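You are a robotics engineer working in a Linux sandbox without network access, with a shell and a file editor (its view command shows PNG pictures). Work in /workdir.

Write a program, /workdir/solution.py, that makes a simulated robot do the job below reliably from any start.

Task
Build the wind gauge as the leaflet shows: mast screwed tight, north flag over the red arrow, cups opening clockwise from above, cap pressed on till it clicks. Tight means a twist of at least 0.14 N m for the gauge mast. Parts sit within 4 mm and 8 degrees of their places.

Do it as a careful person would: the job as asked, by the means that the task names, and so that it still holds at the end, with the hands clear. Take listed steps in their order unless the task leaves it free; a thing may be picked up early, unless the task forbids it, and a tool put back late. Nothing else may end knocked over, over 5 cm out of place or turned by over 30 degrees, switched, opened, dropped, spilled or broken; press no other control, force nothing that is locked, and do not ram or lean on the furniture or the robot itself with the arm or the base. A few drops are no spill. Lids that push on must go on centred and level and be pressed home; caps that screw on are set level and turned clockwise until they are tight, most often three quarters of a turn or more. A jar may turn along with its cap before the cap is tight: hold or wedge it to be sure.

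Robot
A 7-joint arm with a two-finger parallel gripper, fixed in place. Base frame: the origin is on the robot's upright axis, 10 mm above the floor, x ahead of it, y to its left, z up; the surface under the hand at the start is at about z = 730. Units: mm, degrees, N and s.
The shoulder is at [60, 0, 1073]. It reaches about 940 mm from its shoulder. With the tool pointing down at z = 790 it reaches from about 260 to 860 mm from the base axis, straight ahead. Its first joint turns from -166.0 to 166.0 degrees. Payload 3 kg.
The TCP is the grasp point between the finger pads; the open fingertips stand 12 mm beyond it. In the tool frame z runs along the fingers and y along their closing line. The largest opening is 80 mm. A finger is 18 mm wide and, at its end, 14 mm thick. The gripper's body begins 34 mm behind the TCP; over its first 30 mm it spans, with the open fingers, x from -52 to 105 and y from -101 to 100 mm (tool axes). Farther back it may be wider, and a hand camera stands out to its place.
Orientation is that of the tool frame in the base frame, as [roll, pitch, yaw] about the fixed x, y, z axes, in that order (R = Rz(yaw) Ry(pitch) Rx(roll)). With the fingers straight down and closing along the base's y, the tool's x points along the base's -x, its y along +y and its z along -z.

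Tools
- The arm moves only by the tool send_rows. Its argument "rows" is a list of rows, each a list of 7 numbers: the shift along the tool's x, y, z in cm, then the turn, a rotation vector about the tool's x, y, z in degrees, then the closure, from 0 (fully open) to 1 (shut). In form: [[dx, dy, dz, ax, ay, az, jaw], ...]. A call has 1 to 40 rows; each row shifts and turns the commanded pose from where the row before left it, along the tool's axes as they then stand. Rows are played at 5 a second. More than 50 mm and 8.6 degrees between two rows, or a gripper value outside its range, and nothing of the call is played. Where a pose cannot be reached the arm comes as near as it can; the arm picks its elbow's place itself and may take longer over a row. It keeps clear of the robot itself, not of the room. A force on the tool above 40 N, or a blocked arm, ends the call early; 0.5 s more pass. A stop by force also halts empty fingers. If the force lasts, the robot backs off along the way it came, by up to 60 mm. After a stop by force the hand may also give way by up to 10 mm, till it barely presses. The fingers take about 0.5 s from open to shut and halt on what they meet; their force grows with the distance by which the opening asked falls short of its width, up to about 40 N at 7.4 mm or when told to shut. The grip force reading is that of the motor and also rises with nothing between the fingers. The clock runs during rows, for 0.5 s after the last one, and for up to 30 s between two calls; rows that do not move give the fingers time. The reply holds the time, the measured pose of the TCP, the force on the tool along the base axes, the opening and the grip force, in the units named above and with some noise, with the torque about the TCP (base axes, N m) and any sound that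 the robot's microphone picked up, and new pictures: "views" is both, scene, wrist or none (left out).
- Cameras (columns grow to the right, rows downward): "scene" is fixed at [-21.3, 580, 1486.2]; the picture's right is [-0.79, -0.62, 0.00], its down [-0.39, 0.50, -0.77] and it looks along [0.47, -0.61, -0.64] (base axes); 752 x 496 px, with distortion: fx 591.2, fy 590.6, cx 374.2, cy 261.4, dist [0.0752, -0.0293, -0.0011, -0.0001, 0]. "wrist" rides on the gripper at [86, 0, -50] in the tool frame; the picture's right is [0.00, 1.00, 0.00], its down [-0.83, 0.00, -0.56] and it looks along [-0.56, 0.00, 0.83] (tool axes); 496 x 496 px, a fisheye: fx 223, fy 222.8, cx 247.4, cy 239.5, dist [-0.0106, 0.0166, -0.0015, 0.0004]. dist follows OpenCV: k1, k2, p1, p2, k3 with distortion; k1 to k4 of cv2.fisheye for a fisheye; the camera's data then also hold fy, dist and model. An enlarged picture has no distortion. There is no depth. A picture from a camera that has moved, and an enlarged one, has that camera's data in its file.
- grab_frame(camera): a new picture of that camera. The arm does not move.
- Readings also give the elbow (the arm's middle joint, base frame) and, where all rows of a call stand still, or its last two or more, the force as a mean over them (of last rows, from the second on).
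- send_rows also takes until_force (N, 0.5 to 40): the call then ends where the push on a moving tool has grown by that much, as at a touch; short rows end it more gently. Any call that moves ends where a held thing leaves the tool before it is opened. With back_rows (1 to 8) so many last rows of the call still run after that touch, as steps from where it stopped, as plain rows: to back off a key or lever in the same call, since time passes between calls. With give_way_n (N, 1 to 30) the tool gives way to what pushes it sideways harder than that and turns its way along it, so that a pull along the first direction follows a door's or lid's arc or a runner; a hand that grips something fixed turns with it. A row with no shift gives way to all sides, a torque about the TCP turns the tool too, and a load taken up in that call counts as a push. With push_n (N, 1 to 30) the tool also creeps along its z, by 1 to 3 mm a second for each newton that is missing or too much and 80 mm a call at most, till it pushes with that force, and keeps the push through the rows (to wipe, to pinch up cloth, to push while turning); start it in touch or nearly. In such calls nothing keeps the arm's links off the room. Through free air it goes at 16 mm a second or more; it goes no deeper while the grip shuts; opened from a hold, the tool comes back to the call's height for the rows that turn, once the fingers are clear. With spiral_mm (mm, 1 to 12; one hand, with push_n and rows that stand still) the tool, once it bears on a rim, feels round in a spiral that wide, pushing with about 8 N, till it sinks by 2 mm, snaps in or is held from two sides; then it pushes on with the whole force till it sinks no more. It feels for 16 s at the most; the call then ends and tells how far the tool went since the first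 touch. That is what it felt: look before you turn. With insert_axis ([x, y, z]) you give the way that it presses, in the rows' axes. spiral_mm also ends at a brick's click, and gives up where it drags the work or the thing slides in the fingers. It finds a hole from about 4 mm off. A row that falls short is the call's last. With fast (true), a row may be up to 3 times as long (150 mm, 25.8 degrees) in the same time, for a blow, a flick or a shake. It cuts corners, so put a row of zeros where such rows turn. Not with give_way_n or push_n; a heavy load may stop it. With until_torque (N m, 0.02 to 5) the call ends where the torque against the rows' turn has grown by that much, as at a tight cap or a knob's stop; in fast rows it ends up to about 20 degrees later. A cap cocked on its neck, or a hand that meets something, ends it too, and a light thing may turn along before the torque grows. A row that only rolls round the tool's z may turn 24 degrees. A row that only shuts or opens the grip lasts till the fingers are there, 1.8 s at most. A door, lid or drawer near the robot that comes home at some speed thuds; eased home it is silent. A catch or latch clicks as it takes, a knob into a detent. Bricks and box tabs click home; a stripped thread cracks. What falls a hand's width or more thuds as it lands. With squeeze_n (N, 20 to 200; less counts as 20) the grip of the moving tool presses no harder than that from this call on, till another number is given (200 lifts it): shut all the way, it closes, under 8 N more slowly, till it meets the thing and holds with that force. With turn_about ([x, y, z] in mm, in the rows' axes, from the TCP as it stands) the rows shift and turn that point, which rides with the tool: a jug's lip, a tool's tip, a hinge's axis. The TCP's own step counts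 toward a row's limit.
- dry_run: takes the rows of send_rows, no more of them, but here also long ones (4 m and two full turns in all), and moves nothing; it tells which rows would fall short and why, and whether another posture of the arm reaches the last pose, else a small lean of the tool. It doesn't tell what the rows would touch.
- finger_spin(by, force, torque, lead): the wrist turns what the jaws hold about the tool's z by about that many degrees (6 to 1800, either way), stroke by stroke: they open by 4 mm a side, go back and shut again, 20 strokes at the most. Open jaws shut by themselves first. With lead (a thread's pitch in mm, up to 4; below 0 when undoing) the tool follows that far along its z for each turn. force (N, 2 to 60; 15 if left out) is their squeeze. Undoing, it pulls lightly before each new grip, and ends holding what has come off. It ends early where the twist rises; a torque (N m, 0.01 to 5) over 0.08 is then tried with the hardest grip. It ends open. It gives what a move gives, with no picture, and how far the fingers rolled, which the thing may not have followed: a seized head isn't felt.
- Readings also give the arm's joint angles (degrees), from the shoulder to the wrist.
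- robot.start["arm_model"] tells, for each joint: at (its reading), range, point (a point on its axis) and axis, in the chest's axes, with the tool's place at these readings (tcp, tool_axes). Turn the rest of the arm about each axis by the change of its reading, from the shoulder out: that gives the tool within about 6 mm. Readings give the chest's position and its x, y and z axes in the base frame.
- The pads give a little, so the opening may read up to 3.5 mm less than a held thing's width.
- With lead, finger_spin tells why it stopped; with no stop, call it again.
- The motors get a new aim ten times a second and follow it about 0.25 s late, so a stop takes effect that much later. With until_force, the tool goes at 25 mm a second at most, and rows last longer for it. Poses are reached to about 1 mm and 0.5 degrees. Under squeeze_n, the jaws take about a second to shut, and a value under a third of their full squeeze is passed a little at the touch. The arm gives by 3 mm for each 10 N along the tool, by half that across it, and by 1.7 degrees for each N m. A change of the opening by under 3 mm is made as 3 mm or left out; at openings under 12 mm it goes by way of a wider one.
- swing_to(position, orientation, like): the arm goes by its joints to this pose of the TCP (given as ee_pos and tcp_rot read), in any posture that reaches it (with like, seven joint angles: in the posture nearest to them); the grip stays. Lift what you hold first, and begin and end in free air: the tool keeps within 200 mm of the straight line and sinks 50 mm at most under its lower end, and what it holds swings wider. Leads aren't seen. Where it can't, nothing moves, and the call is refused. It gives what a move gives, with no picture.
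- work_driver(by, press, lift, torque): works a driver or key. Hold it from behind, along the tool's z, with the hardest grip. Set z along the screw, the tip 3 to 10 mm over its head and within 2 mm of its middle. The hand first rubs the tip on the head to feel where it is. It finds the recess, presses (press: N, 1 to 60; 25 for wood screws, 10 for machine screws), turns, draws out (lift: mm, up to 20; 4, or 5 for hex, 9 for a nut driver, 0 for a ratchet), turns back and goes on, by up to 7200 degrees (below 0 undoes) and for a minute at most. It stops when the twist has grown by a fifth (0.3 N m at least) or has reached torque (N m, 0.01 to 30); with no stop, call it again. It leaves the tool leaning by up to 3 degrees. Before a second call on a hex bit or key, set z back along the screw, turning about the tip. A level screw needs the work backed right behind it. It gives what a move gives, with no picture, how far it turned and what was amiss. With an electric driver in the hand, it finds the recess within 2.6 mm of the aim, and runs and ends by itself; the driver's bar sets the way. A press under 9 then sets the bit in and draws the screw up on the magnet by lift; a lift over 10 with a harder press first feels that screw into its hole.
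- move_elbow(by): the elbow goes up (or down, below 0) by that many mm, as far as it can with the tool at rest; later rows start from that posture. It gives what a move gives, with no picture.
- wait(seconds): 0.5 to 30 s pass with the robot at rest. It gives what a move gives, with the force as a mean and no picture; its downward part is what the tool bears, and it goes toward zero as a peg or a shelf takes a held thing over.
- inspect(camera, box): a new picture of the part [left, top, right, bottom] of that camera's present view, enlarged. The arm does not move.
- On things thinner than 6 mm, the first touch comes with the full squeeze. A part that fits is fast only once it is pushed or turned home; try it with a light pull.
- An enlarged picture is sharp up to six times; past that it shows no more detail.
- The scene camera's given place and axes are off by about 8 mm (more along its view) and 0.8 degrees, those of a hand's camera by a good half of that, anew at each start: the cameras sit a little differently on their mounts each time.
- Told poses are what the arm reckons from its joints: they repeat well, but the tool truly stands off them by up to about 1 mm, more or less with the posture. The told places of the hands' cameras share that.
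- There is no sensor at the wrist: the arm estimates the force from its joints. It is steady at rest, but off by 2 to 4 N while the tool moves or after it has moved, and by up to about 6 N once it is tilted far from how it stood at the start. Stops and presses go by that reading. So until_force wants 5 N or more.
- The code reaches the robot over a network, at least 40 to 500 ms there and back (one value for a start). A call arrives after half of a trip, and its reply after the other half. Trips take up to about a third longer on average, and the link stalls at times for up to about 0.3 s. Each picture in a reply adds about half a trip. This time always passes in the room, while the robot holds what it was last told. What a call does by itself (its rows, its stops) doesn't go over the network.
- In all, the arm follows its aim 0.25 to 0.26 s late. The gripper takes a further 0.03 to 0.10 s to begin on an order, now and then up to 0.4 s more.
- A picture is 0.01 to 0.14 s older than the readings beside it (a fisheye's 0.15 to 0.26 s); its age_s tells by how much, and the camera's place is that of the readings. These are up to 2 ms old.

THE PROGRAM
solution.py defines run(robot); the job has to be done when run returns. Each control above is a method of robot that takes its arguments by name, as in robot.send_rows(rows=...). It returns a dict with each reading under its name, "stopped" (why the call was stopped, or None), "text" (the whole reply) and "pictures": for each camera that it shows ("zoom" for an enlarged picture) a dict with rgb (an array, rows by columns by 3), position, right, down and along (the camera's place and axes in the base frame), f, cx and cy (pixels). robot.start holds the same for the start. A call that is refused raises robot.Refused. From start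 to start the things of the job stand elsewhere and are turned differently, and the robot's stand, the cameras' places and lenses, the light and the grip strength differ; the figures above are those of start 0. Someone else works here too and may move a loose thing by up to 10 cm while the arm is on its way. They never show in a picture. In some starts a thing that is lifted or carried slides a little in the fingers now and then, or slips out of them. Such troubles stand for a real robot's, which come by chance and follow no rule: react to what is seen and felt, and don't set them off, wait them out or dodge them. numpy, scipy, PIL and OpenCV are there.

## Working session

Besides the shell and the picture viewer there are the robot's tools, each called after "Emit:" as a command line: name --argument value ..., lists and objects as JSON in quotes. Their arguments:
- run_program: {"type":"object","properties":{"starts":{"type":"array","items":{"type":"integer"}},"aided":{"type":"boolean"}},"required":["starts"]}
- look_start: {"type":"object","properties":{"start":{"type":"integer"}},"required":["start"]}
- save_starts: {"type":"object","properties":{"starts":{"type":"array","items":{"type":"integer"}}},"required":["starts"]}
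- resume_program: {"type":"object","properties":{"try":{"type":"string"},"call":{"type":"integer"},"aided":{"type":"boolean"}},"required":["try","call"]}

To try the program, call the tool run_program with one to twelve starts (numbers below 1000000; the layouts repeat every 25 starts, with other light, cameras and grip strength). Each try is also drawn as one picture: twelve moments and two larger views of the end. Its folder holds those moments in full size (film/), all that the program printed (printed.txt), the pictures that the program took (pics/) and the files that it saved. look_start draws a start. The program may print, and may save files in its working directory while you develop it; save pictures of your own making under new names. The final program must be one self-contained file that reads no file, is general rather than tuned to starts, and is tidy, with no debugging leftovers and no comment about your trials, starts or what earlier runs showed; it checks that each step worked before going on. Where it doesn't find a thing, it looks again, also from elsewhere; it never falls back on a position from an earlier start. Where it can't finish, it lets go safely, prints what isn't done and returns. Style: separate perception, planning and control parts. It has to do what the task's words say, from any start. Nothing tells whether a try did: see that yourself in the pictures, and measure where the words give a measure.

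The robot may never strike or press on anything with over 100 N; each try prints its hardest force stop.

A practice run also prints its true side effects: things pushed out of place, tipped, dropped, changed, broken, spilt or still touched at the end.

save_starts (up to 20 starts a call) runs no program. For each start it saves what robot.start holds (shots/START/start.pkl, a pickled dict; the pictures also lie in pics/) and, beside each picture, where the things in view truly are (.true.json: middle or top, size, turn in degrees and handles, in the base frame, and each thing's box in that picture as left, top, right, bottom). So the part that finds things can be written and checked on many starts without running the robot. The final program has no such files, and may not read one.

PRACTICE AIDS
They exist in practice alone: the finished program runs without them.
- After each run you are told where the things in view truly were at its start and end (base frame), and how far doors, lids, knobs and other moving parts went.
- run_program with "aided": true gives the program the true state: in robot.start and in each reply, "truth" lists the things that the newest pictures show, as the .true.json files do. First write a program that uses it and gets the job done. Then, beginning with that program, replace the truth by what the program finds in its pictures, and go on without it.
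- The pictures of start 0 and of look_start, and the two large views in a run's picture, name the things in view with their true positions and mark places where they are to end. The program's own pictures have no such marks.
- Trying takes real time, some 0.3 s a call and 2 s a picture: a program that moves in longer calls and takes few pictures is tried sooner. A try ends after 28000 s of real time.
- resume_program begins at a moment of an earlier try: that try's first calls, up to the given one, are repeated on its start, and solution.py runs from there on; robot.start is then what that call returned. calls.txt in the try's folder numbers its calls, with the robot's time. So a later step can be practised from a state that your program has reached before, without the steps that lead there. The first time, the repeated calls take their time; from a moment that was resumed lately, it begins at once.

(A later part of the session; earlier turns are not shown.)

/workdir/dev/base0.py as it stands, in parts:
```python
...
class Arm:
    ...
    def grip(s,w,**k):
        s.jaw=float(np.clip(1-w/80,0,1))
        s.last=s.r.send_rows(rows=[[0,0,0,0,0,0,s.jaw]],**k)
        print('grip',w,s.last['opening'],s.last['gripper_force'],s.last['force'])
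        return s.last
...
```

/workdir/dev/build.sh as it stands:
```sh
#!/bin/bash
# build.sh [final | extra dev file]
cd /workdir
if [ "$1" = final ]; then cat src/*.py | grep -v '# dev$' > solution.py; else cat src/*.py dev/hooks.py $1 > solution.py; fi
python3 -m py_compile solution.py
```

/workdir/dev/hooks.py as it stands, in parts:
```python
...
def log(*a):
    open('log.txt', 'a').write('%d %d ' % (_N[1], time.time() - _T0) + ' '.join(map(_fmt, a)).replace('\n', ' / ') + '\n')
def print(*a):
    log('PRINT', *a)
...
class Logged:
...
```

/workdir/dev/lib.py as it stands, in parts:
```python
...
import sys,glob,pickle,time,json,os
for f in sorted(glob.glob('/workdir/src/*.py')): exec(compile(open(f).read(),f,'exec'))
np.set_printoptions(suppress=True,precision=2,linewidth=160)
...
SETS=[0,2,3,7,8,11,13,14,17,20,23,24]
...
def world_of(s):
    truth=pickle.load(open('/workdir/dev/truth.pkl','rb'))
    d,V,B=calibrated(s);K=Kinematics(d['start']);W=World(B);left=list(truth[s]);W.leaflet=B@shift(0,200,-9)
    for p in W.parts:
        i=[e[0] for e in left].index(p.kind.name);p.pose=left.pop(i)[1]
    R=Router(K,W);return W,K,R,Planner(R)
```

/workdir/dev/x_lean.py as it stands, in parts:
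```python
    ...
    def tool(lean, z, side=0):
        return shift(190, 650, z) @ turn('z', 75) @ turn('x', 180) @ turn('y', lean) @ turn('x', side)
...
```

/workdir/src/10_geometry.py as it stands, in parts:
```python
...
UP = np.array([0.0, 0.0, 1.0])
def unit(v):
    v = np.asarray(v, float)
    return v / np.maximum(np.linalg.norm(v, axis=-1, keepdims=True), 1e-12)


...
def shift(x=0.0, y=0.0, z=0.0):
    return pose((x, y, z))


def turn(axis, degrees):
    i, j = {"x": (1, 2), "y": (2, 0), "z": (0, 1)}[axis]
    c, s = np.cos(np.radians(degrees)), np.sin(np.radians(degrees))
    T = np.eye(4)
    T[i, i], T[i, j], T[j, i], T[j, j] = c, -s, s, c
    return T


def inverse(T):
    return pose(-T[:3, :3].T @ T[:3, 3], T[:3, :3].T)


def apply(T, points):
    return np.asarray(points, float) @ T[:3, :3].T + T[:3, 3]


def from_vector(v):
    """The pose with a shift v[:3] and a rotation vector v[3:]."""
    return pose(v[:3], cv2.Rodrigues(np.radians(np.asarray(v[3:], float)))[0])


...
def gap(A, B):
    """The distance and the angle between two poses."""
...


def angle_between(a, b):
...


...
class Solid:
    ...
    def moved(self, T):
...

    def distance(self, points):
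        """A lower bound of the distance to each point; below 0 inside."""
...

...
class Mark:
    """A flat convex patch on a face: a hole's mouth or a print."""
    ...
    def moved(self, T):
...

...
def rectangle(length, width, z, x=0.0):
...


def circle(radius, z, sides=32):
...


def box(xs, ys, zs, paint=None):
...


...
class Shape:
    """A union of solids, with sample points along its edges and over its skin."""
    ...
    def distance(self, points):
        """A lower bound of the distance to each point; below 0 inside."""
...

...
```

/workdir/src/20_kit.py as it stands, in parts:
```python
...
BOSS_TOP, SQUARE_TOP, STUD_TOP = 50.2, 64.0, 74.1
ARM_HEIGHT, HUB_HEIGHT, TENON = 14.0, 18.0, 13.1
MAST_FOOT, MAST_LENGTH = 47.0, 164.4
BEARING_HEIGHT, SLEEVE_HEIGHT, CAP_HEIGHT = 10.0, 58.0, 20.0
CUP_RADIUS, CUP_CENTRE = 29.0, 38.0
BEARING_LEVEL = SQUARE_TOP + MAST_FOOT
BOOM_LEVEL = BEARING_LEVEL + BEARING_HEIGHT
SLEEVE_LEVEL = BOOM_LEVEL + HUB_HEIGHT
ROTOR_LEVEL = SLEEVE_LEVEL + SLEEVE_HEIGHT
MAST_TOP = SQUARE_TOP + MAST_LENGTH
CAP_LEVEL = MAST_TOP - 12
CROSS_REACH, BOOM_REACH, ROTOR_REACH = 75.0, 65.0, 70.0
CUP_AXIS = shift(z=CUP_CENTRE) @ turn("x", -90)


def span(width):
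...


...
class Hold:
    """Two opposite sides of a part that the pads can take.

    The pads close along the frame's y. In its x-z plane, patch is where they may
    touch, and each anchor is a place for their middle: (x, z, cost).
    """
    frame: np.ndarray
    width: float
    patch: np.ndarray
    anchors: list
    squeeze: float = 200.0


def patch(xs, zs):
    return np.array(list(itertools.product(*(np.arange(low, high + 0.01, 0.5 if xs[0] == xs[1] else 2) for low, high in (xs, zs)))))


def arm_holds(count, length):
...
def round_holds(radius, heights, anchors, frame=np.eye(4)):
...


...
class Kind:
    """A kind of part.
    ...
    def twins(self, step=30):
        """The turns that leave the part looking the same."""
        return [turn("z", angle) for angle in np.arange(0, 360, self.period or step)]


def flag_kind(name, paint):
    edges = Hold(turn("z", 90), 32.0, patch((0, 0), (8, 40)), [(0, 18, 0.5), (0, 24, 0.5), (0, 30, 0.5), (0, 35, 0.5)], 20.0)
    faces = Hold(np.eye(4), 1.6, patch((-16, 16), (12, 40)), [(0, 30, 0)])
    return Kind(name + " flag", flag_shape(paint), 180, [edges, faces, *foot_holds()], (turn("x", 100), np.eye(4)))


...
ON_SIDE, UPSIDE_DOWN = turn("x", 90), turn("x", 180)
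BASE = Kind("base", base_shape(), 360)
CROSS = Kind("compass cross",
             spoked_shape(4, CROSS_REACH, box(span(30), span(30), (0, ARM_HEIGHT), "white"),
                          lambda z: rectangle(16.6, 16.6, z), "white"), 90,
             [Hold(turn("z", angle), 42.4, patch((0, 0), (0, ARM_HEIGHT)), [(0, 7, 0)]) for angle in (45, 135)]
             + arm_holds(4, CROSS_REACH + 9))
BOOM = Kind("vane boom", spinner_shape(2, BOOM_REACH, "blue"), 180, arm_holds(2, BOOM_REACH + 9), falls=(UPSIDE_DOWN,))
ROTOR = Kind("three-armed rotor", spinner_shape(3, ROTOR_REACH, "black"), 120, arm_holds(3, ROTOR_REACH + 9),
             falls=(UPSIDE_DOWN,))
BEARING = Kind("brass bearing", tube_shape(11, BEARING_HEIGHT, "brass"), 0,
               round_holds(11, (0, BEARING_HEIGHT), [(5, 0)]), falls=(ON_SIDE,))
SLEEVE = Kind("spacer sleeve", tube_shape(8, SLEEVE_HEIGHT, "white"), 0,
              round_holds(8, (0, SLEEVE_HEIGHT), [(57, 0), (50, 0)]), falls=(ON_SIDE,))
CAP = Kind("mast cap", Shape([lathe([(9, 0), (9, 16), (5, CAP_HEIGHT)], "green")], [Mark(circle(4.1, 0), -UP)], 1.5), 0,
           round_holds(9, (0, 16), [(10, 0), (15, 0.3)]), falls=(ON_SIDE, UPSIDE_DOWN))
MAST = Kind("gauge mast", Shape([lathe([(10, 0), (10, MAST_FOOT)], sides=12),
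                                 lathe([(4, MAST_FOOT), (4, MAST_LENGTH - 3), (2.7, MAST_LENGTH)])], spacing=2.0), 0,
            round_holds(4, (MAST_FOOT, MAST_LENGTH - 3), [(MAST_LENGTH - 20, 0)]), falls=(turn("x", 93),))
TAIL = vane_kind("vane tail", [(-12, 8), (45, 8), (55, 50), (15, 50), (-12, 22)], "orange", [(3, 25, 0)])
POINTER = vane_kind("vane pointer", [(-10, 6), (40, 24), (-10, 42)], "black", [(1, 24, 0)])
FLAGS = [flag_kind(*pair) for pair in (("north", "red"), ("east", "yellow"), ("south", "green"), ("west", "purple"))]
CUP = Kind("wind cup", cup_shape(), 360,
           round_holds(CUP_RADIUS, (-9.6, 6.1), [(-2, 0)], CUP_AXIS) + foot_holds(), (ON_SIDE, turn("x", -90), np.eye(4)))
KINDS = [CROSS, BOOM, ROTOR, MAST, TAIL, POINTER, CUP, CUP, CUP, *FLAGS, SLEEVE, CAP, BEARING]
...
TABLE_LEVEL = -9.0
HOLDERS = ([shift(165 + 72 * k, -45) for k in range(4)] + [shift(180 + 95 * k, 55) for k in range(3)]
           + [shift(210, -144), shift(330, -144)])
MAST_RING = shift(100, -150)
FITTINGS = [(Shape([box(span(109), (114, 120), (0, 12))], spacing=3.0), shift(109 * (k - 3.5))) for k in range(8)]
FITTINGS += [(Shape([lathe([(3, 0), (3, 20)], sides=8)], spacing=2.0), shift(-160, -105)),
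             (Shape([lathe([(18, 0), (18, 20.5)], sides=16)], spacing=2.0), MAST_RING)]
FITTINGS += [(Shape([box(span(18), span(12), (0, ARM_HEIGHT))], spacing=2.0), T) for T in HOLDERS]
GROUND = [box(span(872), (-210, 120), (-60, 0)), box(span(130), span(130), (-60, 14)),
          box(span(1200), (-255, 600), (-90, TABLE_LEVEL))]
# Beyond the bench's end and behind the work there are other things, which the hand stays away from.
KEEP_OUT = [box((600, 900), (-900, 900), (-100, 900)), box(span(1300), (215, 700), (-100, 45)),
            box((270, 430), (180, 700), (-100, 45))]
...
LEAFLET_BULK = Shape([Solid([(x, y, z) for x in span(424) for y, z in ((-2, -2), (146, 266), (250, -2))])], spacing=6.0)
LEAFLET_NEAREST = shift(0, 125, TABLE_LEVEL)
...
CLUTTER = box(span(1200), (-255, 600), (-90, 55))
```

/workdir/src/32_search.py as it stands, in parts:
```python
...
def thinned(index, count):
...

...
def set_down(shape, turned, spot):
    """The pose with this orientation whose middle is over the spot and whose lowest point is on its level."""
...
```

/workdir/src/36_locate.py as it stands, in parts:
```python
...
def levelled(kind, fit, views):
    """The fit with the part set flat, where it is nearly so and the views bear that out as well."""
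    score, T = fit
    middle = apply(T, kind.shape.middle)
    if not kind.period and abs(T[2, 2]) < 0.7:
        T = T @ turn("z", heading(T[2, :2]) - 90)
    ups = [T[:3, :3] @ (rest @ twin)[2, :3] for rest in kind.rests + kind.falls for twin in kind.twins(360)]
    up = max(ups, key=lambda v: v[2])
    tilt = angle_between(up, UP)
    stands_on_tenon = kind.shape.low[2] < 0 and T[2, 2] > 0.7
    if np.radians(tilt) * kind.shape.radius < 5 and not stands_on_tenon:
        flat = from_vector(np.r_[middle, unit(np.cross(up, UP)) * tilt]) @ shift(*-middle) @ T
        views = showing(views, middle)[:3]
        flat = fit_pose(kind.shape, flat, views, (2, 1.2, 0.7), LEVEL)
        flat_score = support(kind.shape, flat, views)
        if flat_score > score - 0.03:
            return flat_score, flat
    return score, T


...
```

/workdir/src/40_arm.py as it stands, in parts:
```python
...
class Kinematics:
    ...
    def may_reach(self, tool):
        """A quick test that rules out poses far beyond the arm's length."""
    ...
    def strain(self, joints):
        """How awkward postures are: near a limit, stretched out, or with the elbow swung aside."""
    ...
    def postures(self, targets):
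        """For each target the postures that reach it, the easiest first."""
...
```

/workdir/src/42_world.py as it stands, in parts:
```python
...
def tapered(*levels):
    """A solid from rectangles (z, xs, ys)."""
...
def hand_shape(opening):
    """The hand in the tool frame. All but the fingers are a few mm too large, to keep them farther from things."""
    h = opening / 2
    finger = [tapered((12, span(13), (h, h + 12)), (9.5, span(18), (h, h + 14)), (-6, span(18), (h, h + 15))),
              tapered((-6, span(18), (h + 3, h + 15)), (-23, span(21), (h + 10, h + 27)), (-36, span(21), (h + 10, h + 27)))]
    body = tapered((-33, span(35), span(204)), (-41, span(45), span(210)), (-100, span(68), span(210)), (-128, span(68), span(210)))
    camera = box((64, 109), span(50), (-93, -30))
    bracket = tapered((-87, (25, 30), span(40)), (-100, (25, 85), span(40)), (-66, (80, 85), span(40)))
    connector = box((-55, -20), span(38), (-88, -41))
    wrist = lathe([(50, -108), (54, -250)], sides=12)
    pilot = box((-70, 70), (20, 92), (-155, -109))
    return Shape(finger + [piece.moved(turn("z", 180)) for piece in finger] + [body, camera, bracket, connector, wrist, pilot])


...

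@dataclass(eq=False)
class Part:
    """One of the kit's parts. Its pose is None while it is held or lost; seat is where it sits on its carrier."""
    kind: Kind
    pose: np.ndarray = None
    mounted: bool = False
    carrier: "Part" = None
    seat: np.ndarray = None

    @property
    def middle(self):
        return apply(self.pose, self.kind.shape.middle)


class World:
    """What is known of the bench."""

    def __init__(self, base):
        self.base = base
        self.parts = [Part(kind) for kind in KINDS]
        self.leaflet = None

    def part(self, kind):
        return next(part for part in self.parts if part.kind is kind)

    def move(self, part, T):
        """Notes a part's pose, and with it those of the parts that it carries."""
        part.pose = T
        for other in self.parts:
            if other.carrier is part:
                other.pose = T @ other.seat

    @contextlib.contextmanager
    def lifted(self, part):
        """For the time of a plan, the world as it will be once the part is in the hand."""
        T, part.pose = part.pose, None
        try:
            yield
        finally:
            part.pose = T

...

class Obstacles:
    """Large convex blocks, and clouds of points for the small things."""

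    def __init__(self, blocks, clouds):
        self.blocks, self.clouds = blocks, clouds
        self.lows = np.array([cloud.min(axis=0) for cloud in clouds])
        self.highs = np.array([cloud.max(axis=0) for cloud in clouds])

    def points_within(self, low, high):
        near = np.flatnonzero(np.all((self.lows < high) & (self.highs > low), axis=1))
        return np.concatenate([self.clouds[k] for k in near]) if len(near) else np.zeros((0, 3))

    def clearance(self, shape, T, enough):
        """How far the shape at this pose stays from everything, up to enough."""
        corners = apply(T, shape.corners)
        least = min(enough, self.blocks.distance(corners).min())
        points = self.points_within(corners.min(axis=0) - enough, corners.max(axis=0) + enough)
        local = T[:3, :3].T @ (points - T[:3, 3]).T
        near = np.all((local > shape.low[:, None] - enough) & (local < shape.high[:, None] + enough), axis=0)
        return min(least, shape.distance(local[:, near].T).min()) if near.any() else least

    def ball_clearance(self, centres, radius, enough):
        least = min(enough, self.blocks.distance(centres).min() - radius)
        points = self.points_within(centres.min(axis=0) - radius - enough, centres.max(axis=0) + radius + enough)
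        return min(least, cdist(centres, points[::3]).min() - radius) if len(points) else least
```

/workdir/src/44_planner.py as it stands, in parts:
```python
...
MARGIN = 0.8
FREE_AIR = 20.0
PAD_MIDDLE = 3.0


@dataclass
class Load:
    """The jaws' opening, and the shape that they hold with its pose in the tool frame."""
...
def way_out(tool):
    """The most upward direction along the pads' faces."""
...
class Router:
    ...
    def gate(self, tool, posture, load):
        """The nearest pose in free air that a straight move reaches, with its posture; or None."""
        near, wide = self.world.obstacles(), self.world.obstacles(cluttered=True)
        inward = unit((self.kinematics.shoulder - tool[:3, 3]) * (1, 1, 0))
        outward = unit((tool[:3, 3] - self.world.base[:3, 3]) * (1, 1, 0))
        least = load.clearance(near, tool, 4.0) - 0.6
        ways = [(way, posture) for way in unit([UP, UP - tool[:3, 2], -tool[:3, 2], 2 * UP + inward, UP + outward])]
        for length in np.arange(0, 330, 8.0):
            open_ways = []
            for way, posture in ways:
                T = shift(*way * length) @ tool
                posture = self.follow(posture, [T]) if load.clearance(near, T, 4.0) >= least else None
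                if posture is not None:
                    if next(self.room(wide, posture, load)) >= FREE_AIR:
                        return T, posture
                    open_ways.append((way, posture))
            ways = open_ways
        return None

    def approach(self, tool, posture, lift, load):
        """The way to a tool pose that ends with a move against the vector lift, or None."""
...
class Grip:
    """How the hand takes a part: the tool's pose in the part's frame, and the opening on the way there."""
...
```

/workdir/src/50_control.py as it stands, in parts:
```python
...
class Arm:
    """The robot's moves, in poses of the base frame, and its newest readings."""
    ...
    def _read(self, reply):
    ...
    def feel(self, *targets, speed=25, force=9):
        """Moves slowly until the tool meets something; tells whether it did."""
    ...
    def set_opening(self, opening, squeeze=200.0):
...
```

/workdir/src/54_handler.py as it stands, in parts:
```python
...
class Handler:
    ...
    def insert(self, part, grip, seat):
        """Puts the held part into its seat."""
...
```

```bash
cd /workdir && cat runs/016_start11/log.txt runs/016_start11/printed.txt
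```

```text
1 29 60 0.17 [480.3, 386.2, 968.9] 390.70 the twist at the wrist rose to the torque asked for : 22.0 / strokes: 2 / stopped: the twist at the wrist rose to the torque asked for
2 60 15 0.17 [480.3, 386.3, 969.0] 406.50 None : 120.0 / strokes: 2
3 104 60 0.21 [481.2, 385.6, 969.4] 429.60 None : 120.0 / strokes: 2
4 150 60 0.25 [480.4, 386.2, 969.8] 452.40 None : 120.0 / strokes: 2
5 199 60 0.30 [480.8, 385.7, 969.7] 475.70 None : 120.0 / strokes: 2
6 243 60 0.40 [480.9, 384.7, 969.9] 496.90 None : 120.0 / strokes: 2
6 243 ['stopped', 'text', 't', 'ee_pos', 'tcp_rot', 'force', 'mean force', 'torque', 'opening', 'gripper_force', 'joint angles', 'elbow', 'chest position', 'chest axes', 'fingers rolled', 'strokes', 'pictures']
```

```bash
cd /workdir && cat > dev/x_screw.py <<'EOF'

def run(robot):
    robot = Logged(robot)
    arm = Arm(robot)
    def tr(tag):
        r = robot.send_rows(rows=[[0]*6+[arm.closure]]*3, views='wrist')
        arm._read(r)
        log(tag, arm.tool[:3,3], arm.force, [(t['name'], t['centre'], t['yaw'], t.get('tilt')) for t in r['truth'] if 'gauge' in t['name'] or 'cross' in t['name']])
    tr('start')
    arm.set_opening(0)
    tr('shut')
    for k in range(6):
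        arm.feel(shift(1.5, 0, 0) @ arm.tool, speed=5, force=25)
        tr('x')
    arm.set_opening(30)
    tr('open')
EOF
dev/build.sh dev/x_screw.py
```

```text
(no output)
```

Emit:
resume_program --try "012_start11" --call 197 --aided true

```text
start 11: the program ran to its end; ended at 404 s after 17 calls; force stops 0; side effects: none; picture: runs/017_start11/film.png
truly, at the start (base frame, mm): compass cross middle [189.0, 634.0, 760.0], turned 140.0 degrees; north flag middle [660.0, -17.0, 759.0], turned 153.0 degrees; east flag middle [537.0, 515.0, 771.0], turned 136.0 degrees; south flag middle [677.0, 72.0, 759.0], turned 19.0 degrees; west flag middle [607.0, 111.0, 759.0], turned 24.0 degrees; brass bearing middle [333.0, 296.0, 758.0], turned 60.0 degrees; vane boom middle [112.0, 476.0, 762.0], turned 132.0 degrees; spacer sleeve middle [387.0, 349.0, 782.0], turned 146.0 degrees; three-armed rotor middle [334.0, 484.0, 762.0], turned 150.0 degrees; vane tail middle [547.0, 120.0, 785.0], turned -44.0 degrees; vane pointer middle [627.0, 42.0, 782.0], turned -44.0 degrees; wind cup middle [649.0, 302.0, 795.0], turned -44.0 degrees; wind cup middle [512.0, 69.0, 764.0], turned 9.0 degrees; wind cup middle [778.0, 100.0, 764.0], turned -55.0 degrees; gauge mast middle [448.0, 209.0, 835.0], turned -44.0 degrees; mast cap middle [383.0, 275.0, 763.0], turned 69.0 degrees
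truly, at the end (base frame, mm): compass cross middle [481.0, 388.0, 810.0], turned 135.0 degrees; north flag middle [660.0, -17.0, 759.0], turned 153.0 degrees; east flag middle [537.0, 515.0, 771.0], turned 136.0 degrees; south flag middle [677.0, 72.0, 759.0], turned 19.0 degrees; west flag middle [608.0, 111.0, 759.0], turned 24.0 degrees; brass bearing middle [334.0, 296.0, 758.0], turned 60.0 degrees; vane boom middle [112.0, 476.0, 762.0], turned 132.0 degrees; spacer sleeve middle [387.0, 349.0, 782.0], turned 146.0 degrees; three-armed rotor middle [335.0, 484.0, 762.0], turned 150.0 degrees; vane tail middle [547.0, 120.0, 785.0], turned -44.0 degrees; vane pointer middle [628.0, 42.0, 782.0], turned -44.0 degrees; wind cup middle [650.0, 303.0, 795.0], turned -44.0 degrees; wind cup middle [513.0, 69.0, 764.0], turned 9.0 degrees; wind cup middle [778.0, 100.0, 764.0], turned -55.0 degrees; gauge mast middle [481.0, 388.0, 899.0], turned -107.0 degrees; mast cap middle [383.0, 275.0, 763.0], turned 69.0 degrees
```

```bash
cd /workdir && cat runs/017_start11/log.txt runs/017_start11/printed.txt
```

```text
1 9 start [480.4 386.2 969.2] [1.4 -0.5 0] [('compass cross', [480.0, 387.0, 810.0], 136.0, 0), ('gauge mast', [480.0, 386.0, 899.0], -106.0, 0)]
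3 17 shut [480.4 386.2 969.2] [1.4 -0.8 0] [('compass cross', [480.0, 387.0, 810.0], 136.0, 0), ('gauge mast', [480.0, 386.0, 899.0], -106.0, 0)]
5 25 x [480.5 386.2 969.2] [-2.6 -1.9 0.4] [('compass cross', [481.0, 387.0, 810.0], 136.0, 0), ('gauge mast', [480.0, 386.0, 899.0], -106.0, 0)]
7 33 x [481.1 386.7 969.6] [-5.9 -1.1 2.3] [('compass cross', [481.0, 387.0, 810.0], 136.0, 0), ('gauge mast', [481.0, 387.0, 900.0], -106.0, 0)]
9 41 x [482.6 387.4 970] [-7.3 -1.1 2] [('compass cross', [481.0, 387.0, 811.0], 136.0, 1), ('gauge mast', [482.0, 387.0, 900.0], -107.0, 1)]
11 49 x [483.8 387.5 970.2] [-8 -1 2.4] [('compass cross', [482.0, 388.0, 811.0], 135.0, 1), ('gauge mast', [483.0, 388.0, 900.0], -107.0, 1)]
13 56 x [484.9 388.1 970.6] [-8.4 -1.1 3.5] [('compass cross', [482.0, 388.0, 812.0], 135.0, 1), ('gauge mast', [483.0, 388.0, 901.0], -107.0, 1)]
15 65 x [487 388.4 971.3] [-9.4 -0.8 5.6] [('compass cross', [483.0, 388.0, 812.0], 135.0, 1), ('gauge mast', [485.0, 388.0, 901.0], -107.0, 1)]
17 72 open [485.1 389.1 970.8] [0.5 -0.6 -0.1] [('compass cross', [481.0, 388.0, 810.0], 135.0, 0), ('gauge mast', [481.0, 388.0, 899.0], -107.0, 0)]
```

```bash
cd /workdir
python3 - <<'EOF'
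import re,glob
def sub(f,a,b,n=1):
    s=open(f).read(); assert a in s,(f,a); open(f,'w').write(s.replace(a,b) if n==0 else s.replace(a,b,n))
for f in glob.glob('src/*.py'):
    s=open(f).read(); open(f,'w').write(s.replace('world.base','world.tray'))
k='src/20_kit.py'
sub(k,'''    The pads close along the frame's y. In its x-z plane, patch is where they may
    touch, and each anchor is a place for their middle: (x, z, cost).
    """
    frame: np.ndarray
    width: float
    patch: np.ndarray
    anchors: list
    squeeze: float = 200.0
''','''    The pads close along the frame's y. In its x-z plane, patch is where they may
    touch, and each anchor is a place for their middle: (x, z, cost).
    A rough hold has no patch: the part settles between the pads as it will.
    """
    frame: np.ndarray
    width: float
    patch: np.ndarray = None
    anchors: list = ()
    squeeze: float = FULL_SQUEEZE

    @property
    def is_rough(self):
        return self.patch is None
''')
sub(k,'CUP_AXIS = shift(z=CUP_CENTRE) @ turn("x", -90)\n','CUP_AXIS = shift(z=CUP_CENTRE) @ turn("x", -90)\nLIGHT_SQUEEZE, FULL_SQUEEZE = 20.0, 200.0\n')
sub(k,'[(0, 18, 0.5), (0, 24, 0.5), (0, 30, 0.5), (0, 35, 0.5)], 20.0)','[(0, z, 0.5) for z in (13, 18, 24, 30, 35)], LIGHT_SQUEEZE)')
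sub(k,'''        return [turn("z", angle) for angle in np.arange(0, 360, self.period or step)]
''','''        return [turn("z", angle) for angle in np.arange(0, 360, self.period or step)]

    @property
    def has_tenon(self):
        return self.shape.low[2] < -1
''')
sub(k,'''FITTINGS += [(Shape([box(span(18), span(12), (0, ARM_HEIGHT))], spacing=2.0), T) for T in HOLDERS]
''','')
sub(k,'''MAST_RING = shift(100, -150)
''','''HOLDER = Kind("holder", Shape([box(span(18), span(12), (0, ARM_HEIGHT))], [Mark(rectangle(10.45, 4.45, ARM_HEIGHT), UP)], 1.5), 180)
MAST_RING = shift(100, -150)
''')
sub('src/36_locate.py','kind.shape.low[2] < 0 and T[2, 2] > 0.7','kind.has_tenon and T[2, 2] > 0.7')
w='src/42_world.py'
sub(w,'tapered((12, span(13), (h, h + 12)), (9.5, span(18), (h, h + 14)), (-6, span(18), (h, h + 15)))','tapered((12, span(18), (h, h + 14)), (-6, span(18), (h, h + 15)))')
sub(w,'box((-55, -20), span(38), (-88, -41))','box((-54, -20), span(38), (-88, -45))')
s=open(w).read()
a=s.index('@dataclass(eq=False)\nclass Part'); b=s.index('class Obstacles')
s=s[:a]+'''@dataclass(eq=False)
class Part:
    """One of the kit's parts. Its pose is None while it is held or lost; it is mounted once it is where it belongs."""
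    kind: Kind
    pose: np.ndarray = None
    mounted: bool = False
    seat: "Seat" = None

    @property
    def middle(self):
        return apply(self.pose, self.kind.shape.middle)


@dataclass(eq=False)
class Seat:
    """A place on a carrier, into which a part slides from above by depth. It may be let go at any of the drops above it."""
    carrier: Part
    place: np.ndarray
    depth: float
    drops: tuple = (0,)

    @property
    def pose(self):
        return self.carrier.pose @ self.place


def slot(carrier, angle=0.0, reach=0.0):
    return Seat(carrier, turn("z", angle) @ shift(reach, 0, ARM_HEIGHT), TENON)


class World:
    """What is known of the bench. The tray's frame is where the base first stood."""

    def __init__(self, tray):
        self.base = Part(BASE, mounted=True)
        self.holders = [Part(HOLDER, mounted=True) for _ in HOLDERS]
        self.parts = [Part(kind) for kind in KINDS]
        self.leaflet = None
        self.lay_out(tray)

    def lay_out(self, tray):
        self.tray = self.base.pose = tray
        for holder, T in zip(self.holders, HOLDERS):
            holder.pose = tray @ T

    def part(self, kind):
        return next(part for part in self.parts if part.kind is kind)

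    def loose_parts(self):
        return [part for part in self.parts if not part.mounted and part.pose is not None]

    def is_free(self, seat):
        return all(part.pose is None or gap(part.pose, seat.pose)[0] > 7 for part in self.parts)

    def move(self, part, T):
        """Notes a part's new pose, and with it those of the parts that it carries."""
        for other in self.parts:
            if other.seat and other.seat.carrier is part and other.pose is not None:
                self.move(other, T @ inverse(part.pose) @ other.pose)
        part.pose = T

    @contextlib.contextmanager
    def supposing(self, *lifted):
        """For the time of a plan, the world without these parts; all poses are put back afterwards."""
        poses = [part.pose for part in self.parts]
        for part in lifted:
            part.pose = None
        try:
            yield
        finally:
            for part, T in zip(self.parts, poses):
                part.pose = T

    def bodies(self, without=()):
        """The shape and pose of everything on the tray."""
        parts = [part for part in (self.base, *self.holders, *self.parts) if part.pose is not None and part not in without]
        return [(shape, self.tray @ T) for shape, T in FITTINGS] + [(part.kind.shape, part.pose) for part in parts]

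    def obstacles(self, without=(), cluttered=False):
        leaflet = self.tray @ LEAFLET_NEAREST if self.leaflet is None else self.leaflet
        blocks = [block.moved(self.tray) for block in GROUND + KEEP_OUT + [CLUTTER] * cluttered]
        blocks += [BASE.shape.solids[0].moved(self.base.pose), LEAFLET_BULK.solids[0].moved(leaflet)]
        clouds = [apply(T, shape.cloud) for shape, T in self.bodies(without)]
        return Obstacles(Shape(blocks), clouds + [apply(leaflet, LEAFLET_BULK.edge)])


'''+s[b:]
open(w,'w').write(s)
sub(k,'''GROUND = [box(span(872), (-210, 120), (-60, 0)), box(span(130), span(130), (-60, 14)),
          box(span(1200), (-255, 600), (-90, TABLE_LEVEL))]''','''GROUND = [box(span(872), (-210, 120), (-60, 0)), box(span(1200), (-255, 600), (-90, TABLE_LEVEL))]''')

p='src/44_planner.py'
s=open(p).read()
a=s.index('@dataclass\nclass Goal')
s=s[:a]+'''@dataclass
class Goal:
    """A pose for a part, reached straight down from lift mm above; without a seat, it is on the tray."""
    pose: np.ndarray
    lift: float
    cost: float = 0.0
    seat: Seat = None


@dataclass
class Transfer:
    part: Part
    grip: Grip
    goal: Goal
    cost: float
    way_in: Approach = None


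def release_opening(hold):
    return float(np.clip(hold.width + 8, 13, 80))


def seat_goals(kind, seats, cost=0.0):
    return [Goal(seat.pose @ shift(z=drop) @ twin, seat.depth - drop + HEADROOM, cost + drop / 20, seat)
            for seat in seats for twin in kind.twins() for drop in seat.drops]


def parking_goals(poses, costs=itertools.repeat(0.0)):
    """A part that lay askew may have to be let go a little above the tray."""
    return [Goal(shift(z=drop) @ T, 20, cost + drop / 3) for T, cost in zip(poses, costs) for drop in (0.6, 2, 4, 7, 11)]


def on_pads(points):
    """Which points in the tool frame lie in the way of the closing pads."""
    return (np.abs(points[:, 0]) < 9) & (points[:, 2] > -5.3) & (points[:, 2] < 12)


class Planner:
    """Chooses grips that suit both ends of a transfer."""
    LEANS = range(-80, 81, 5)

    def __init__(self, router):
        self.router, self.kinematics, self.world = router, router.kinematics, router.world

    def grips(self, kind, T, obstacles):
        """The grips on a part at this pose that leave the hand clear of the obstacles."""
        own = apply(T, kind.shape.cloud)
        grips = []
        for hold, flip in itertools.product(kind.holds, (1, -1)):
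            frame = T @ hold.frame
            closing, out = flip * frame[:3, 1], way_out(frame)
            if abs(closing[2]) > 0.8:
                continue
            upright = np.c_[np.cross(closing, -out), closing, -out]
            for lean, (x, z, cost) in itertools.product(self.LEANS, hold.anchors):
                tool = pose(apply(frame, (x, 0, z)), upright) @ turn("y", lean) @ shift(z=-PAD_MIDDLE)
                if not self.kinematics.may_reach(tool):
                    continue
                for spare, penalty in ((12, 0), (6, 0.7)):
                    opening = max(hold.width + spare, 13.0)
                    clear = self._backed_off(tool, out, opening, obstacles)
                    weakness = None if clear is None else self._weakness(hold, frame, clear, own)
                    if weakness is not None:
                        grips.append(Grip(hold, inverse(T) @ clear, opening, cost + penalty + weakness + abs(lean) / 50))
                        break
        return grips

    def rough_grips(self, kind, T, obstacles):
        """Level grips across a part's bulk in all directions, which do to move it to a better place."""
        own = apply(T, kind.shape.cloud)
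        grips = []
        for point, yaw, lean in itertools.product((own.mean(axis=0), (own.mean(axis=0) + T[:3, 3]) / 2), range(0, 360, 15),
                                                  range(-20, 61, 10)):
            tool = shift(*point) @ turn("z", yaw) @ UPSIDE_DOWN @ turn("y", lean) @ shift(z=-PAD_MIDDLE)
            local = apply(inverse(tool), own)
            across = local[np.abs(local[:, 0]) < 11, 1]
            tool, opening = tool @ shift(y=(across.min() + across.max()) / 2), np.ptp(across) + 10
            tool = self._backed_off(tool, UP, opening, obstacles) if opening <= 80 and self.kinematics.may_reach(tool) else None
            if tool is not None:
                local = apply(inverse(tool), own)
                caught = on_pads(local).sum()
                if caught >= 12 and hand_shape(round(opening)).distance(local).min() > MARGIN:
                    hold = Hold(inverse(T) @ tool, np.ptp(across), squeeze=LIGHT_SQUEEZE)
                    grips.append(Grip(hold, hold.frame, opening, 3 + 60 / caught + abs(lean) / 50))
        return grips

    @staticmethod
    def _backed_off(tool, out, opening, obstacles):
        """The tool's pose drawn back just far enough to clear the obstacles, or None."""
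        back = 0.0
        for _ in range(6):
            T = shift(*out * back) @ tool
            lack = MARGIN - obstacles.clearance(hand_shape(round(opening)), T, MARGIN)
            if lack < 0.05:
                return T
            back += lack / out[2]
            if back > 16:
                break
        return None

    @staticmethod
    def _weakness(hold, frame, tool, own):
        """The cost of a small touch between the pads and the part; None where the hand can't hold it so."""
        back = inverse(tool)
        points = apply(back @ frame, np.insert(hold.patch, 1, 0, axis=1))
        touching = points[on_pads(points)]
        size = np.linalg.norm(np.ptp(touching, axis=0)) if len(touching) else 0
        if size < 2.5 or hand_shape(round(hold.width) + 3).distance(apply(back, own)).min() < 0.3:
            return None
        return 12 / size

    def _ease(self, tools, openings, obstacles, lifts):
        """For each tool pose how hard it is to work there; None where it can't be done."""
        results = [None] * len(tools)
        tight = {}
        for k, (tool, opening, moves) in enumerate(zip(tools, openings, lifts)):
            if tool[2, 2] < -0.1 and self.kinematics.may_reach(tool):
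                hand = hand_shape(round(opening))
                if obstacles.clearance(hand, tool, MARGIN) > MARGIN - 0.2:
                    steps = [shift(*move * share) @ tool for move in moves
                             for share in np.linspace(0, 1, int(np.linalg.norm(move) / 8) + 2)[1:]]
                    least = min(obstacles.clearance(hand, T, 4.0) for T in steps)
                    if least > MARGIN - 0.2:
                        tight[k] = (4 - least) / 4
        for k, found in zip(tight, self.kinematics.postures([tools[k] for k in tight])):
            if len(found):
                results[k] = tight[k] + self.kinematics.strain(found[0])[0]
        return results

    def _reachable(self, grips, T, obstacles):
        tools = [T @ grip.tool for grip in grips]
        eases = self._ease(tools, [grip.opening for grip in grips], obstacles, [[30 * way_out(tool)] for tool in tools])
        return sorted((replace(grip, cost=grip.cost + ease) for grip, ease in zip(grips, eases) if ease is not None),
                      key=lambda grip: grip.cost)

    def picks(self, part, rough=False):
        """The grips with which the arm can take the part, the best first."""
        obstacles = self.world.obstacles(without=(part,))
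        grips = (self.rough_grips if rough else self.grips)(part.kind, part.pose, obstacles)
        return self._reachable(grips, part.pose, obstacles)

    def placements(self, part, grips, goals, enough=12):
        """Transfers that bring the part to a goal with one of the grips, the best first."""
        obstacles = self.world.obstacles(without=(part,))
        pairs = sorted((Transfer(part, grip, goal, grip.cost + goal.cost) for grip in grips for goal in goals), key=lambda t: t.cost)
        found = []
        for first in range(0, min(len(pairs), 20000), 200):
            batch = pairs[first:first + 200]
            if len(found) >= enough and found[enough - 1].cost < batch[0].cost + 0.5:
                break
            tools = [t.goal.pose @ t.grip.tool for t in batch]
            eases = self._ease(tools, [release_opening(t.grip.hold) for t in batch], obstacles,
                               [[t.goal.lift * UP, 25 * way_out(tool)] for t, tool in zip(batch, tools)])
            found += [replace(t, cost=t.cost + ease) for t, ease in zip(batch, eases) if ease is not None]
            found.sort(key=lambda t: t.cost)
        return found

    def way_to_pick(self, part, grip):
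        tool = part.pose @ grip.tool
        return self.way(tool, 30 * way_out(tool), Load(grip.opening))

    def way_to_place(self, transfer):
        load = Load(transfer.grip.hold.width, transfer.part.kind.shape, inverse(transfer.grip.tool))
        with self.world.supposing(transfer.part):
            return self.way(transfer.goal.pose @ transfer.grip.tool, transfer.goal.lift * UP, load)

    def way(self, tool, lift, load):
        ways = (self.router.approach(tool, posture, lift, load) for posture in self.kinematics.postures([tool])[0])
        return next(filter(None, ways), None)

    def direct(self, part, grips, goals):
        """The best transfer of the part to one of the goals, or None."""
        ways = {}
        for transfer in self.placements(part, grips, goals)[:40]:
            if id(transfer.grip) not in ways:
                ways[id(transfer.grip)] = self.way_to_pick(part, transfer.grip)
            transfer.way_in = ways[id(transfer.grip)]
            if transfer.way_in and self.way_to_place(transfer):
                return transfer
        return None

    def free_spots(self, part, count=7):
        """Clear places on the tray for the part, the handiest first."""
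        spots = apply(self.world.tray, [(x, y, 0) for x in range(-400, 401, 20) for y in range(-170, 81, 20)])
        points = np.concatenate(self.world.obstacles(without=(part,)).clouds)
        tall = np.r_[points[points[:, 2] > self.world.tray[2, 3] + 35], apply(self.world.base.pose, circle(100, 0))]
        room = cKDTree(np.r_[points, tall][:, :2]).query(spots[:, :2])[0] - part.kind.shape.radius
        elbow_room = cKDTree(tall[:, :2]).query(spots[:, :2])[0]
        reach = np.linalg.norm((spots - self.kinematics.shoulder)[:, :2], axis=1)
        merit = np.minimum(room, 40) / 20 + np.minimum(elbow_room, 150) / 50 - np.abs(reach - 500) / 120
        chosen = []
        for k in np.argsort(-merit):
            if room[k] > 8 and len(chosen) < count and all(np.linalg.norm(spots[k] - other) > 70 for other in chosen):
                chosen.append(spots[k])
        return chosen

    def parking_poses(self, part, rest):
        """The part's poses at free places and in various directions, for one way of resting."""
        return [set_down(part.kind.shape, turn("z", yaw) @ rest, spot) for spot in self.free_spots(part) for yaw in range(0, 360, 30)]

    @staticmethod
    def tray_rests(kind):
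        return [rest for rest in kind.rests if not kind.has_tenon or rest[2, 2] < 0.5] or kind.falls

    def staged(self, part, grips, goals):
        """The best transfer to a free place from which another grip brings the part to a goal, or None."""
        obstacles = self.world.obstacles(without=(part,))
        ground = Obstacles(obstacles.blocks, obstacles.clouds[-1:])
        poses, costs = [], []
        for family in filter(None, (self.parking_poses(part, rest) for rest in self.tray_rests(part.kind) if grips)):
            finals = {}
            for transfer in self.placements(part, self.grips(part.kind, family[0], ground), goals, enough=30):
                finals.setdefault(id(transfer.grip), replace(transfer.grip, cost=transfer.cost))
            for T in family:
                reachable = self._reachable(list(finals.values())[:12], T, obstacles)
                if reachable:
                    poses.append(T)
                    costs.append(reachable[0].cost + 1.5 / len(reachable))
        return self.direct(part, thinned(np.array(grips), 40), parking_goals(poses, costs))

    def aside(self, part, stands):
        """The best transfer to one of the stands or to any other free place, or None."""
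        def elsewhere(rests):
            poses = [T for rest in rests for T in self.parking_poses(part, rest)
                     if np.linalg.norm(apply(T, part.kind.shape.middle) - part.middle) > 60]
            return parking_goals(poses, np.linspace(0, 2, len(poses)))

        grips = thinned(np.array(self.picks(part)), 40)
        if part.kind.has_tenon and part.pose[2, 2] > 0.95:
            return self.direct(part, grips, seat_goals(part.kind, stands))
        return (self.direct(part, grips, elsewhere(self.tray_rests(part.kind)))
                or self.direct(part, self.picks(part, rough=True)[:40], elsewhere([pose(axes=part.pose[:3, :3])])))

    def next_transfer(self, part, seats, stands):
        """The next transfer on the part's way to one of the seats, or None.

        Where no one grip does, the part is first put in a stand or on a free place; failing that, a neighbour makes room.
        """
        grips = self.picks(part)
        goals = seat_goals(part.kind, seats)
        if part.kind.has_tenon:
            goals += seat_goals(part.kind, stands, cost=3.0)
        return (self.direct(part, grips, goals) or self.staged(part, grips, goals)
                or (None if grips else self.aside(part, stands))
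                or self.make_room(part, seats[0].pose[:3, 3] if len(grips) > 20 else part.middle, stands))

    def make_room(self, part, point, stands):
        """The transfer that takes away the neighbour most in the way of work on the part at this point, or None."""
        def hindrance(other):
            corners = apply(other.pose, other.kind.shape.corners)
            return np.max(2 * (corners[:, 2] - self.world.tray[2, 3]) - np.linalg.norm((corners - point)[:, :2], axis=1))

        far = [seat for seat in stands if np.linalg.norm(seat.pose[:3, 3] - point) > 120]
        others = sorted((other for other in self.world.loose_parts() if other is not part), key=hindrance, reverse=True)
        return next(filter(None, (self.aside(other, far) for other in others[:4] if hindrance(other) > -150)), None)
'''
s=s.replace('PAD_MIDDLE = 3.0\n','PAD_MIDDLE = 3.0\nHEADROOM = 12.0\n')
open(p,'w').write(s)
sub(k,'round_holds(9, (0, 16), [(10, 0), (15, 0.3)])','round_holds(9, (0, 16), [(10, 0), (15, 0), (18, 0)])')
EOF
cat > src/46_leaflet.py <<'EOF'


# =============================================================================
# Planning: the steps of the leaflet
# =============================================================================

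class Assembly:
    """Which part goes where, in the leaflet's order."""

    def __init__(self, planner):
        self.planner, self.world = planner, planner.world
        base, cross, mast, boom, rotor = self.world.base, *map(self.world.part, (CROSS, MAST, BOOM, ROTOR))

        def on_mast(level, yaw=0.0, drops=(0,)):
            return [Seat(mast, shift(z=level - SQUARE_TOP) @ turn("z", yaw), MAST_TOP - level, drops)]

        north, east, south, west = self.compass = [slot(cross, -90 * k, CROSS_REACH) for k in range(4)]
        seats = {CROSS: [Seat(base, shift(z=BOSS_TOP), SQUARE_TOP - BOSS_TOP)],
                 MAST: [Seat(base, shift(z=SQUARE_TOP), STUD_TOP - SQUARE_TOP, (THREAD_LENGTH,))],
                 FLAGS[0]: [north], FLAGS[2]: [south], FLAGS[3]: [west], FLAGS[1]: [east],
                 BEARING: on_mast(BEARING_LEVEL, drops=tuple(range(0, 49, 8))),
                 BOOM: on_mast(BOOM_LEVEL),
                 POINTER: [slot(boom, 180, BOOM_REACH)],
                 TAIL: [slot(boom, 0, BOOM_REACH)],
                 SLEEVE: on_mast(SLEEVE_LEVEL, drops=(0, 6, 12, 20)),
                 ROTOR: on_mast(ROTOR_LEVEL, yaw=90),
                 CUP: [slot(rotor, angle, ROTOR_REACH) for angle in (0, 120, 240)],
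                 CAP: on_mast(CAP_LEVEL, drops=(4, 6))}
        self.steps = {part: seats[kind] for kind in seats for part in self.world.parts if part.kind is kind}

    def seats(self, part):
        """The seats that are left for this part."""
        taken = [other.seat for other in self.world.parts if other.mounted and other is not part]
        return [seat for seat in self.steps[part] if seat not in taken]

    def stands(self, part):
        """The empty slots in which a part on a tenon can be put for a while."""
        slots = [slot(holder) for holder in self.world.holders]
        if part.kind in FLAGS and self.world.part(MAST).mounted:
            slots += [seat for seat in self.compass if seat not in self.steps[part]]
        return [seat for seat in slots if self.world.is_free(seat)]

    def next_transfer(self, part):
        return self.planner.next_transfer(part, self.seats(part), self.stands(part))

    def hemmed_in(self):
        """The parts that lie so near the base that the growing gauge would keep the hand from them."""
        parts = []
        with self.world.supposing():
            for part, seats in self.steps.items():
                if part.pose is not None and np.linalg.norm((part.middle - self.world.base.middle)[:2]) < 160:
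                    if len(self.planner.picks(part)) < 25:
                        parts.append(part)
                part.pose = next((seat.pose for seat in seats if self.world.is_free(seat)), seats[0].pose)
        return parts
EOF
sed -i 's/^MAST_FOOT, MAST_LENGTH = 47.0, 164.4/MAST_FOOT, MAST_LENGTH = 47.0, 164.4\nTHREAD_LENGTH, THREAD_PITCH = 5.0, 1.25/' src/20_kit.py
cat > dev/plantest.py <<'EOF'
exec(open('/workdir/dev/lib.py').read())
from multiprocessing import Pool
def desc(t):
    part=t.part;a=part.pose@t.grip.tool;b=t.goal.pose@t.grip.tool
    return '%s c%.0f %+d>%+d'%('R' if t.grip.hold.is_rough else 'h%d'%[h is t.grip.hold for h in part.kind.holds].index(True),t.cost,angle_between(a[:3,2],-UP)*np.sign(a[2,0]),angle_between(b[:3,2],-UP)*np.sign(b[2,0]))
def nm(p): return p.kind.name.split()[0 if 'flag' in p.kind.name else -1][:3]
def job(s):
    W,K,R,P=world_of(s);A=Assembly(P);out=[];t0=time.time()
    for p in A.hemmed_in():
        t=P.aside(p,A.stands(p));out.append('CLEAR '+nm(p)+' '+(desc(t) if t else 'NONE'))
        if t: p.pose=t.goal.pose
    for part in A.steps:
        o=nm(part)+':'
        for k in range(7):
            t=A.next_transfer(part)
            if t is None: o+=' NONE';break
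            final=t.part is part and t.goal.seat in A.seats(part)
            o+=' '+('' if final else 'stand ' if t.goal.seat else 'park ')+('' if t.part is part else '['+nm(t.part)+'] ')+desc(t)+','
            t.part.pose=t.goal.pose
            if not t.goal.seat:
                rest=max(P.tray_rests(t.part.kind),key=lambda r:max((t.goal.pose[:3,:3]@(r@S)[2,:3])[2] for S in t.part.kind.twins(360)))
                up=max((t.goal.pose[:3,:3]@(rest@S)[2,:3] for S in t.part.kind.twins(360)),key=lambda v:v[2])
                t.part.pose=set_down(t.part.kind.shape,from_vector(np.r_[0,0,0,unit(np.cross(up,UP))*angle_between(up,UP)])@pose(axes=t.goal.pose[:3,:3]),np.r_[t.part.middle[:2],W.tray[2,3]])
            if final: break
        else: o+=' LOOP'
        seat=t.goal.seat if t and final else A.seats(part)[0]
        part.pose,part.seat,part.mounted=seat.pose,seat,True
        if k or t is None or t.cost>4: out.append(o)
    print(s,' | '.join(out),'%.0fs'%(time.time()-t0),flush=True)
Pool(2).map(job,[int(a) if a.isdigit() else a for a in sys.argv[1:]] or SETS,1)
EOF
timeout 570 python3 -u dev/plantest.py
```

```text
multiprocessing.pool.RemoteTraceback: 
"""
Traceback (most recent call last):
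  File "/workdir/dev/plantest.py", line 9, in job
    for p in A.hemmed_in():
             ~~~~~~~~~~~^^
  File "/workdir/src/46_leaflet.py", line 54, in hemmed_in
    part.pose = next((seat.pose for seat in seats if self.world.is_free(seat)), seats[0].pose)
                                                                                ^^^^^^^^^^^^^
AttributeError: 'Seat' object has no attribute 'pose'. Did you mean: 'poses'?
"""

The above exception was the direct cause of the following exception:

Traceback (most recent call last):
  File "/workdir/dev/plantest.py", line 30, in <module>
    Pool(2).map(job,[int(a) if a.isdigit() else a for a in sys.argv[1:]] or SETS,1)
    ~~~~~~~~~~~^^^^^^^^^^^^^^^^^^^^^^^^^^^^^^^^^^^^^^^^^^^^^^^^^^^^^^^^^^^^^^^^^^^^
AttributeError: 'Seat' object has no attribute 'pose'
```

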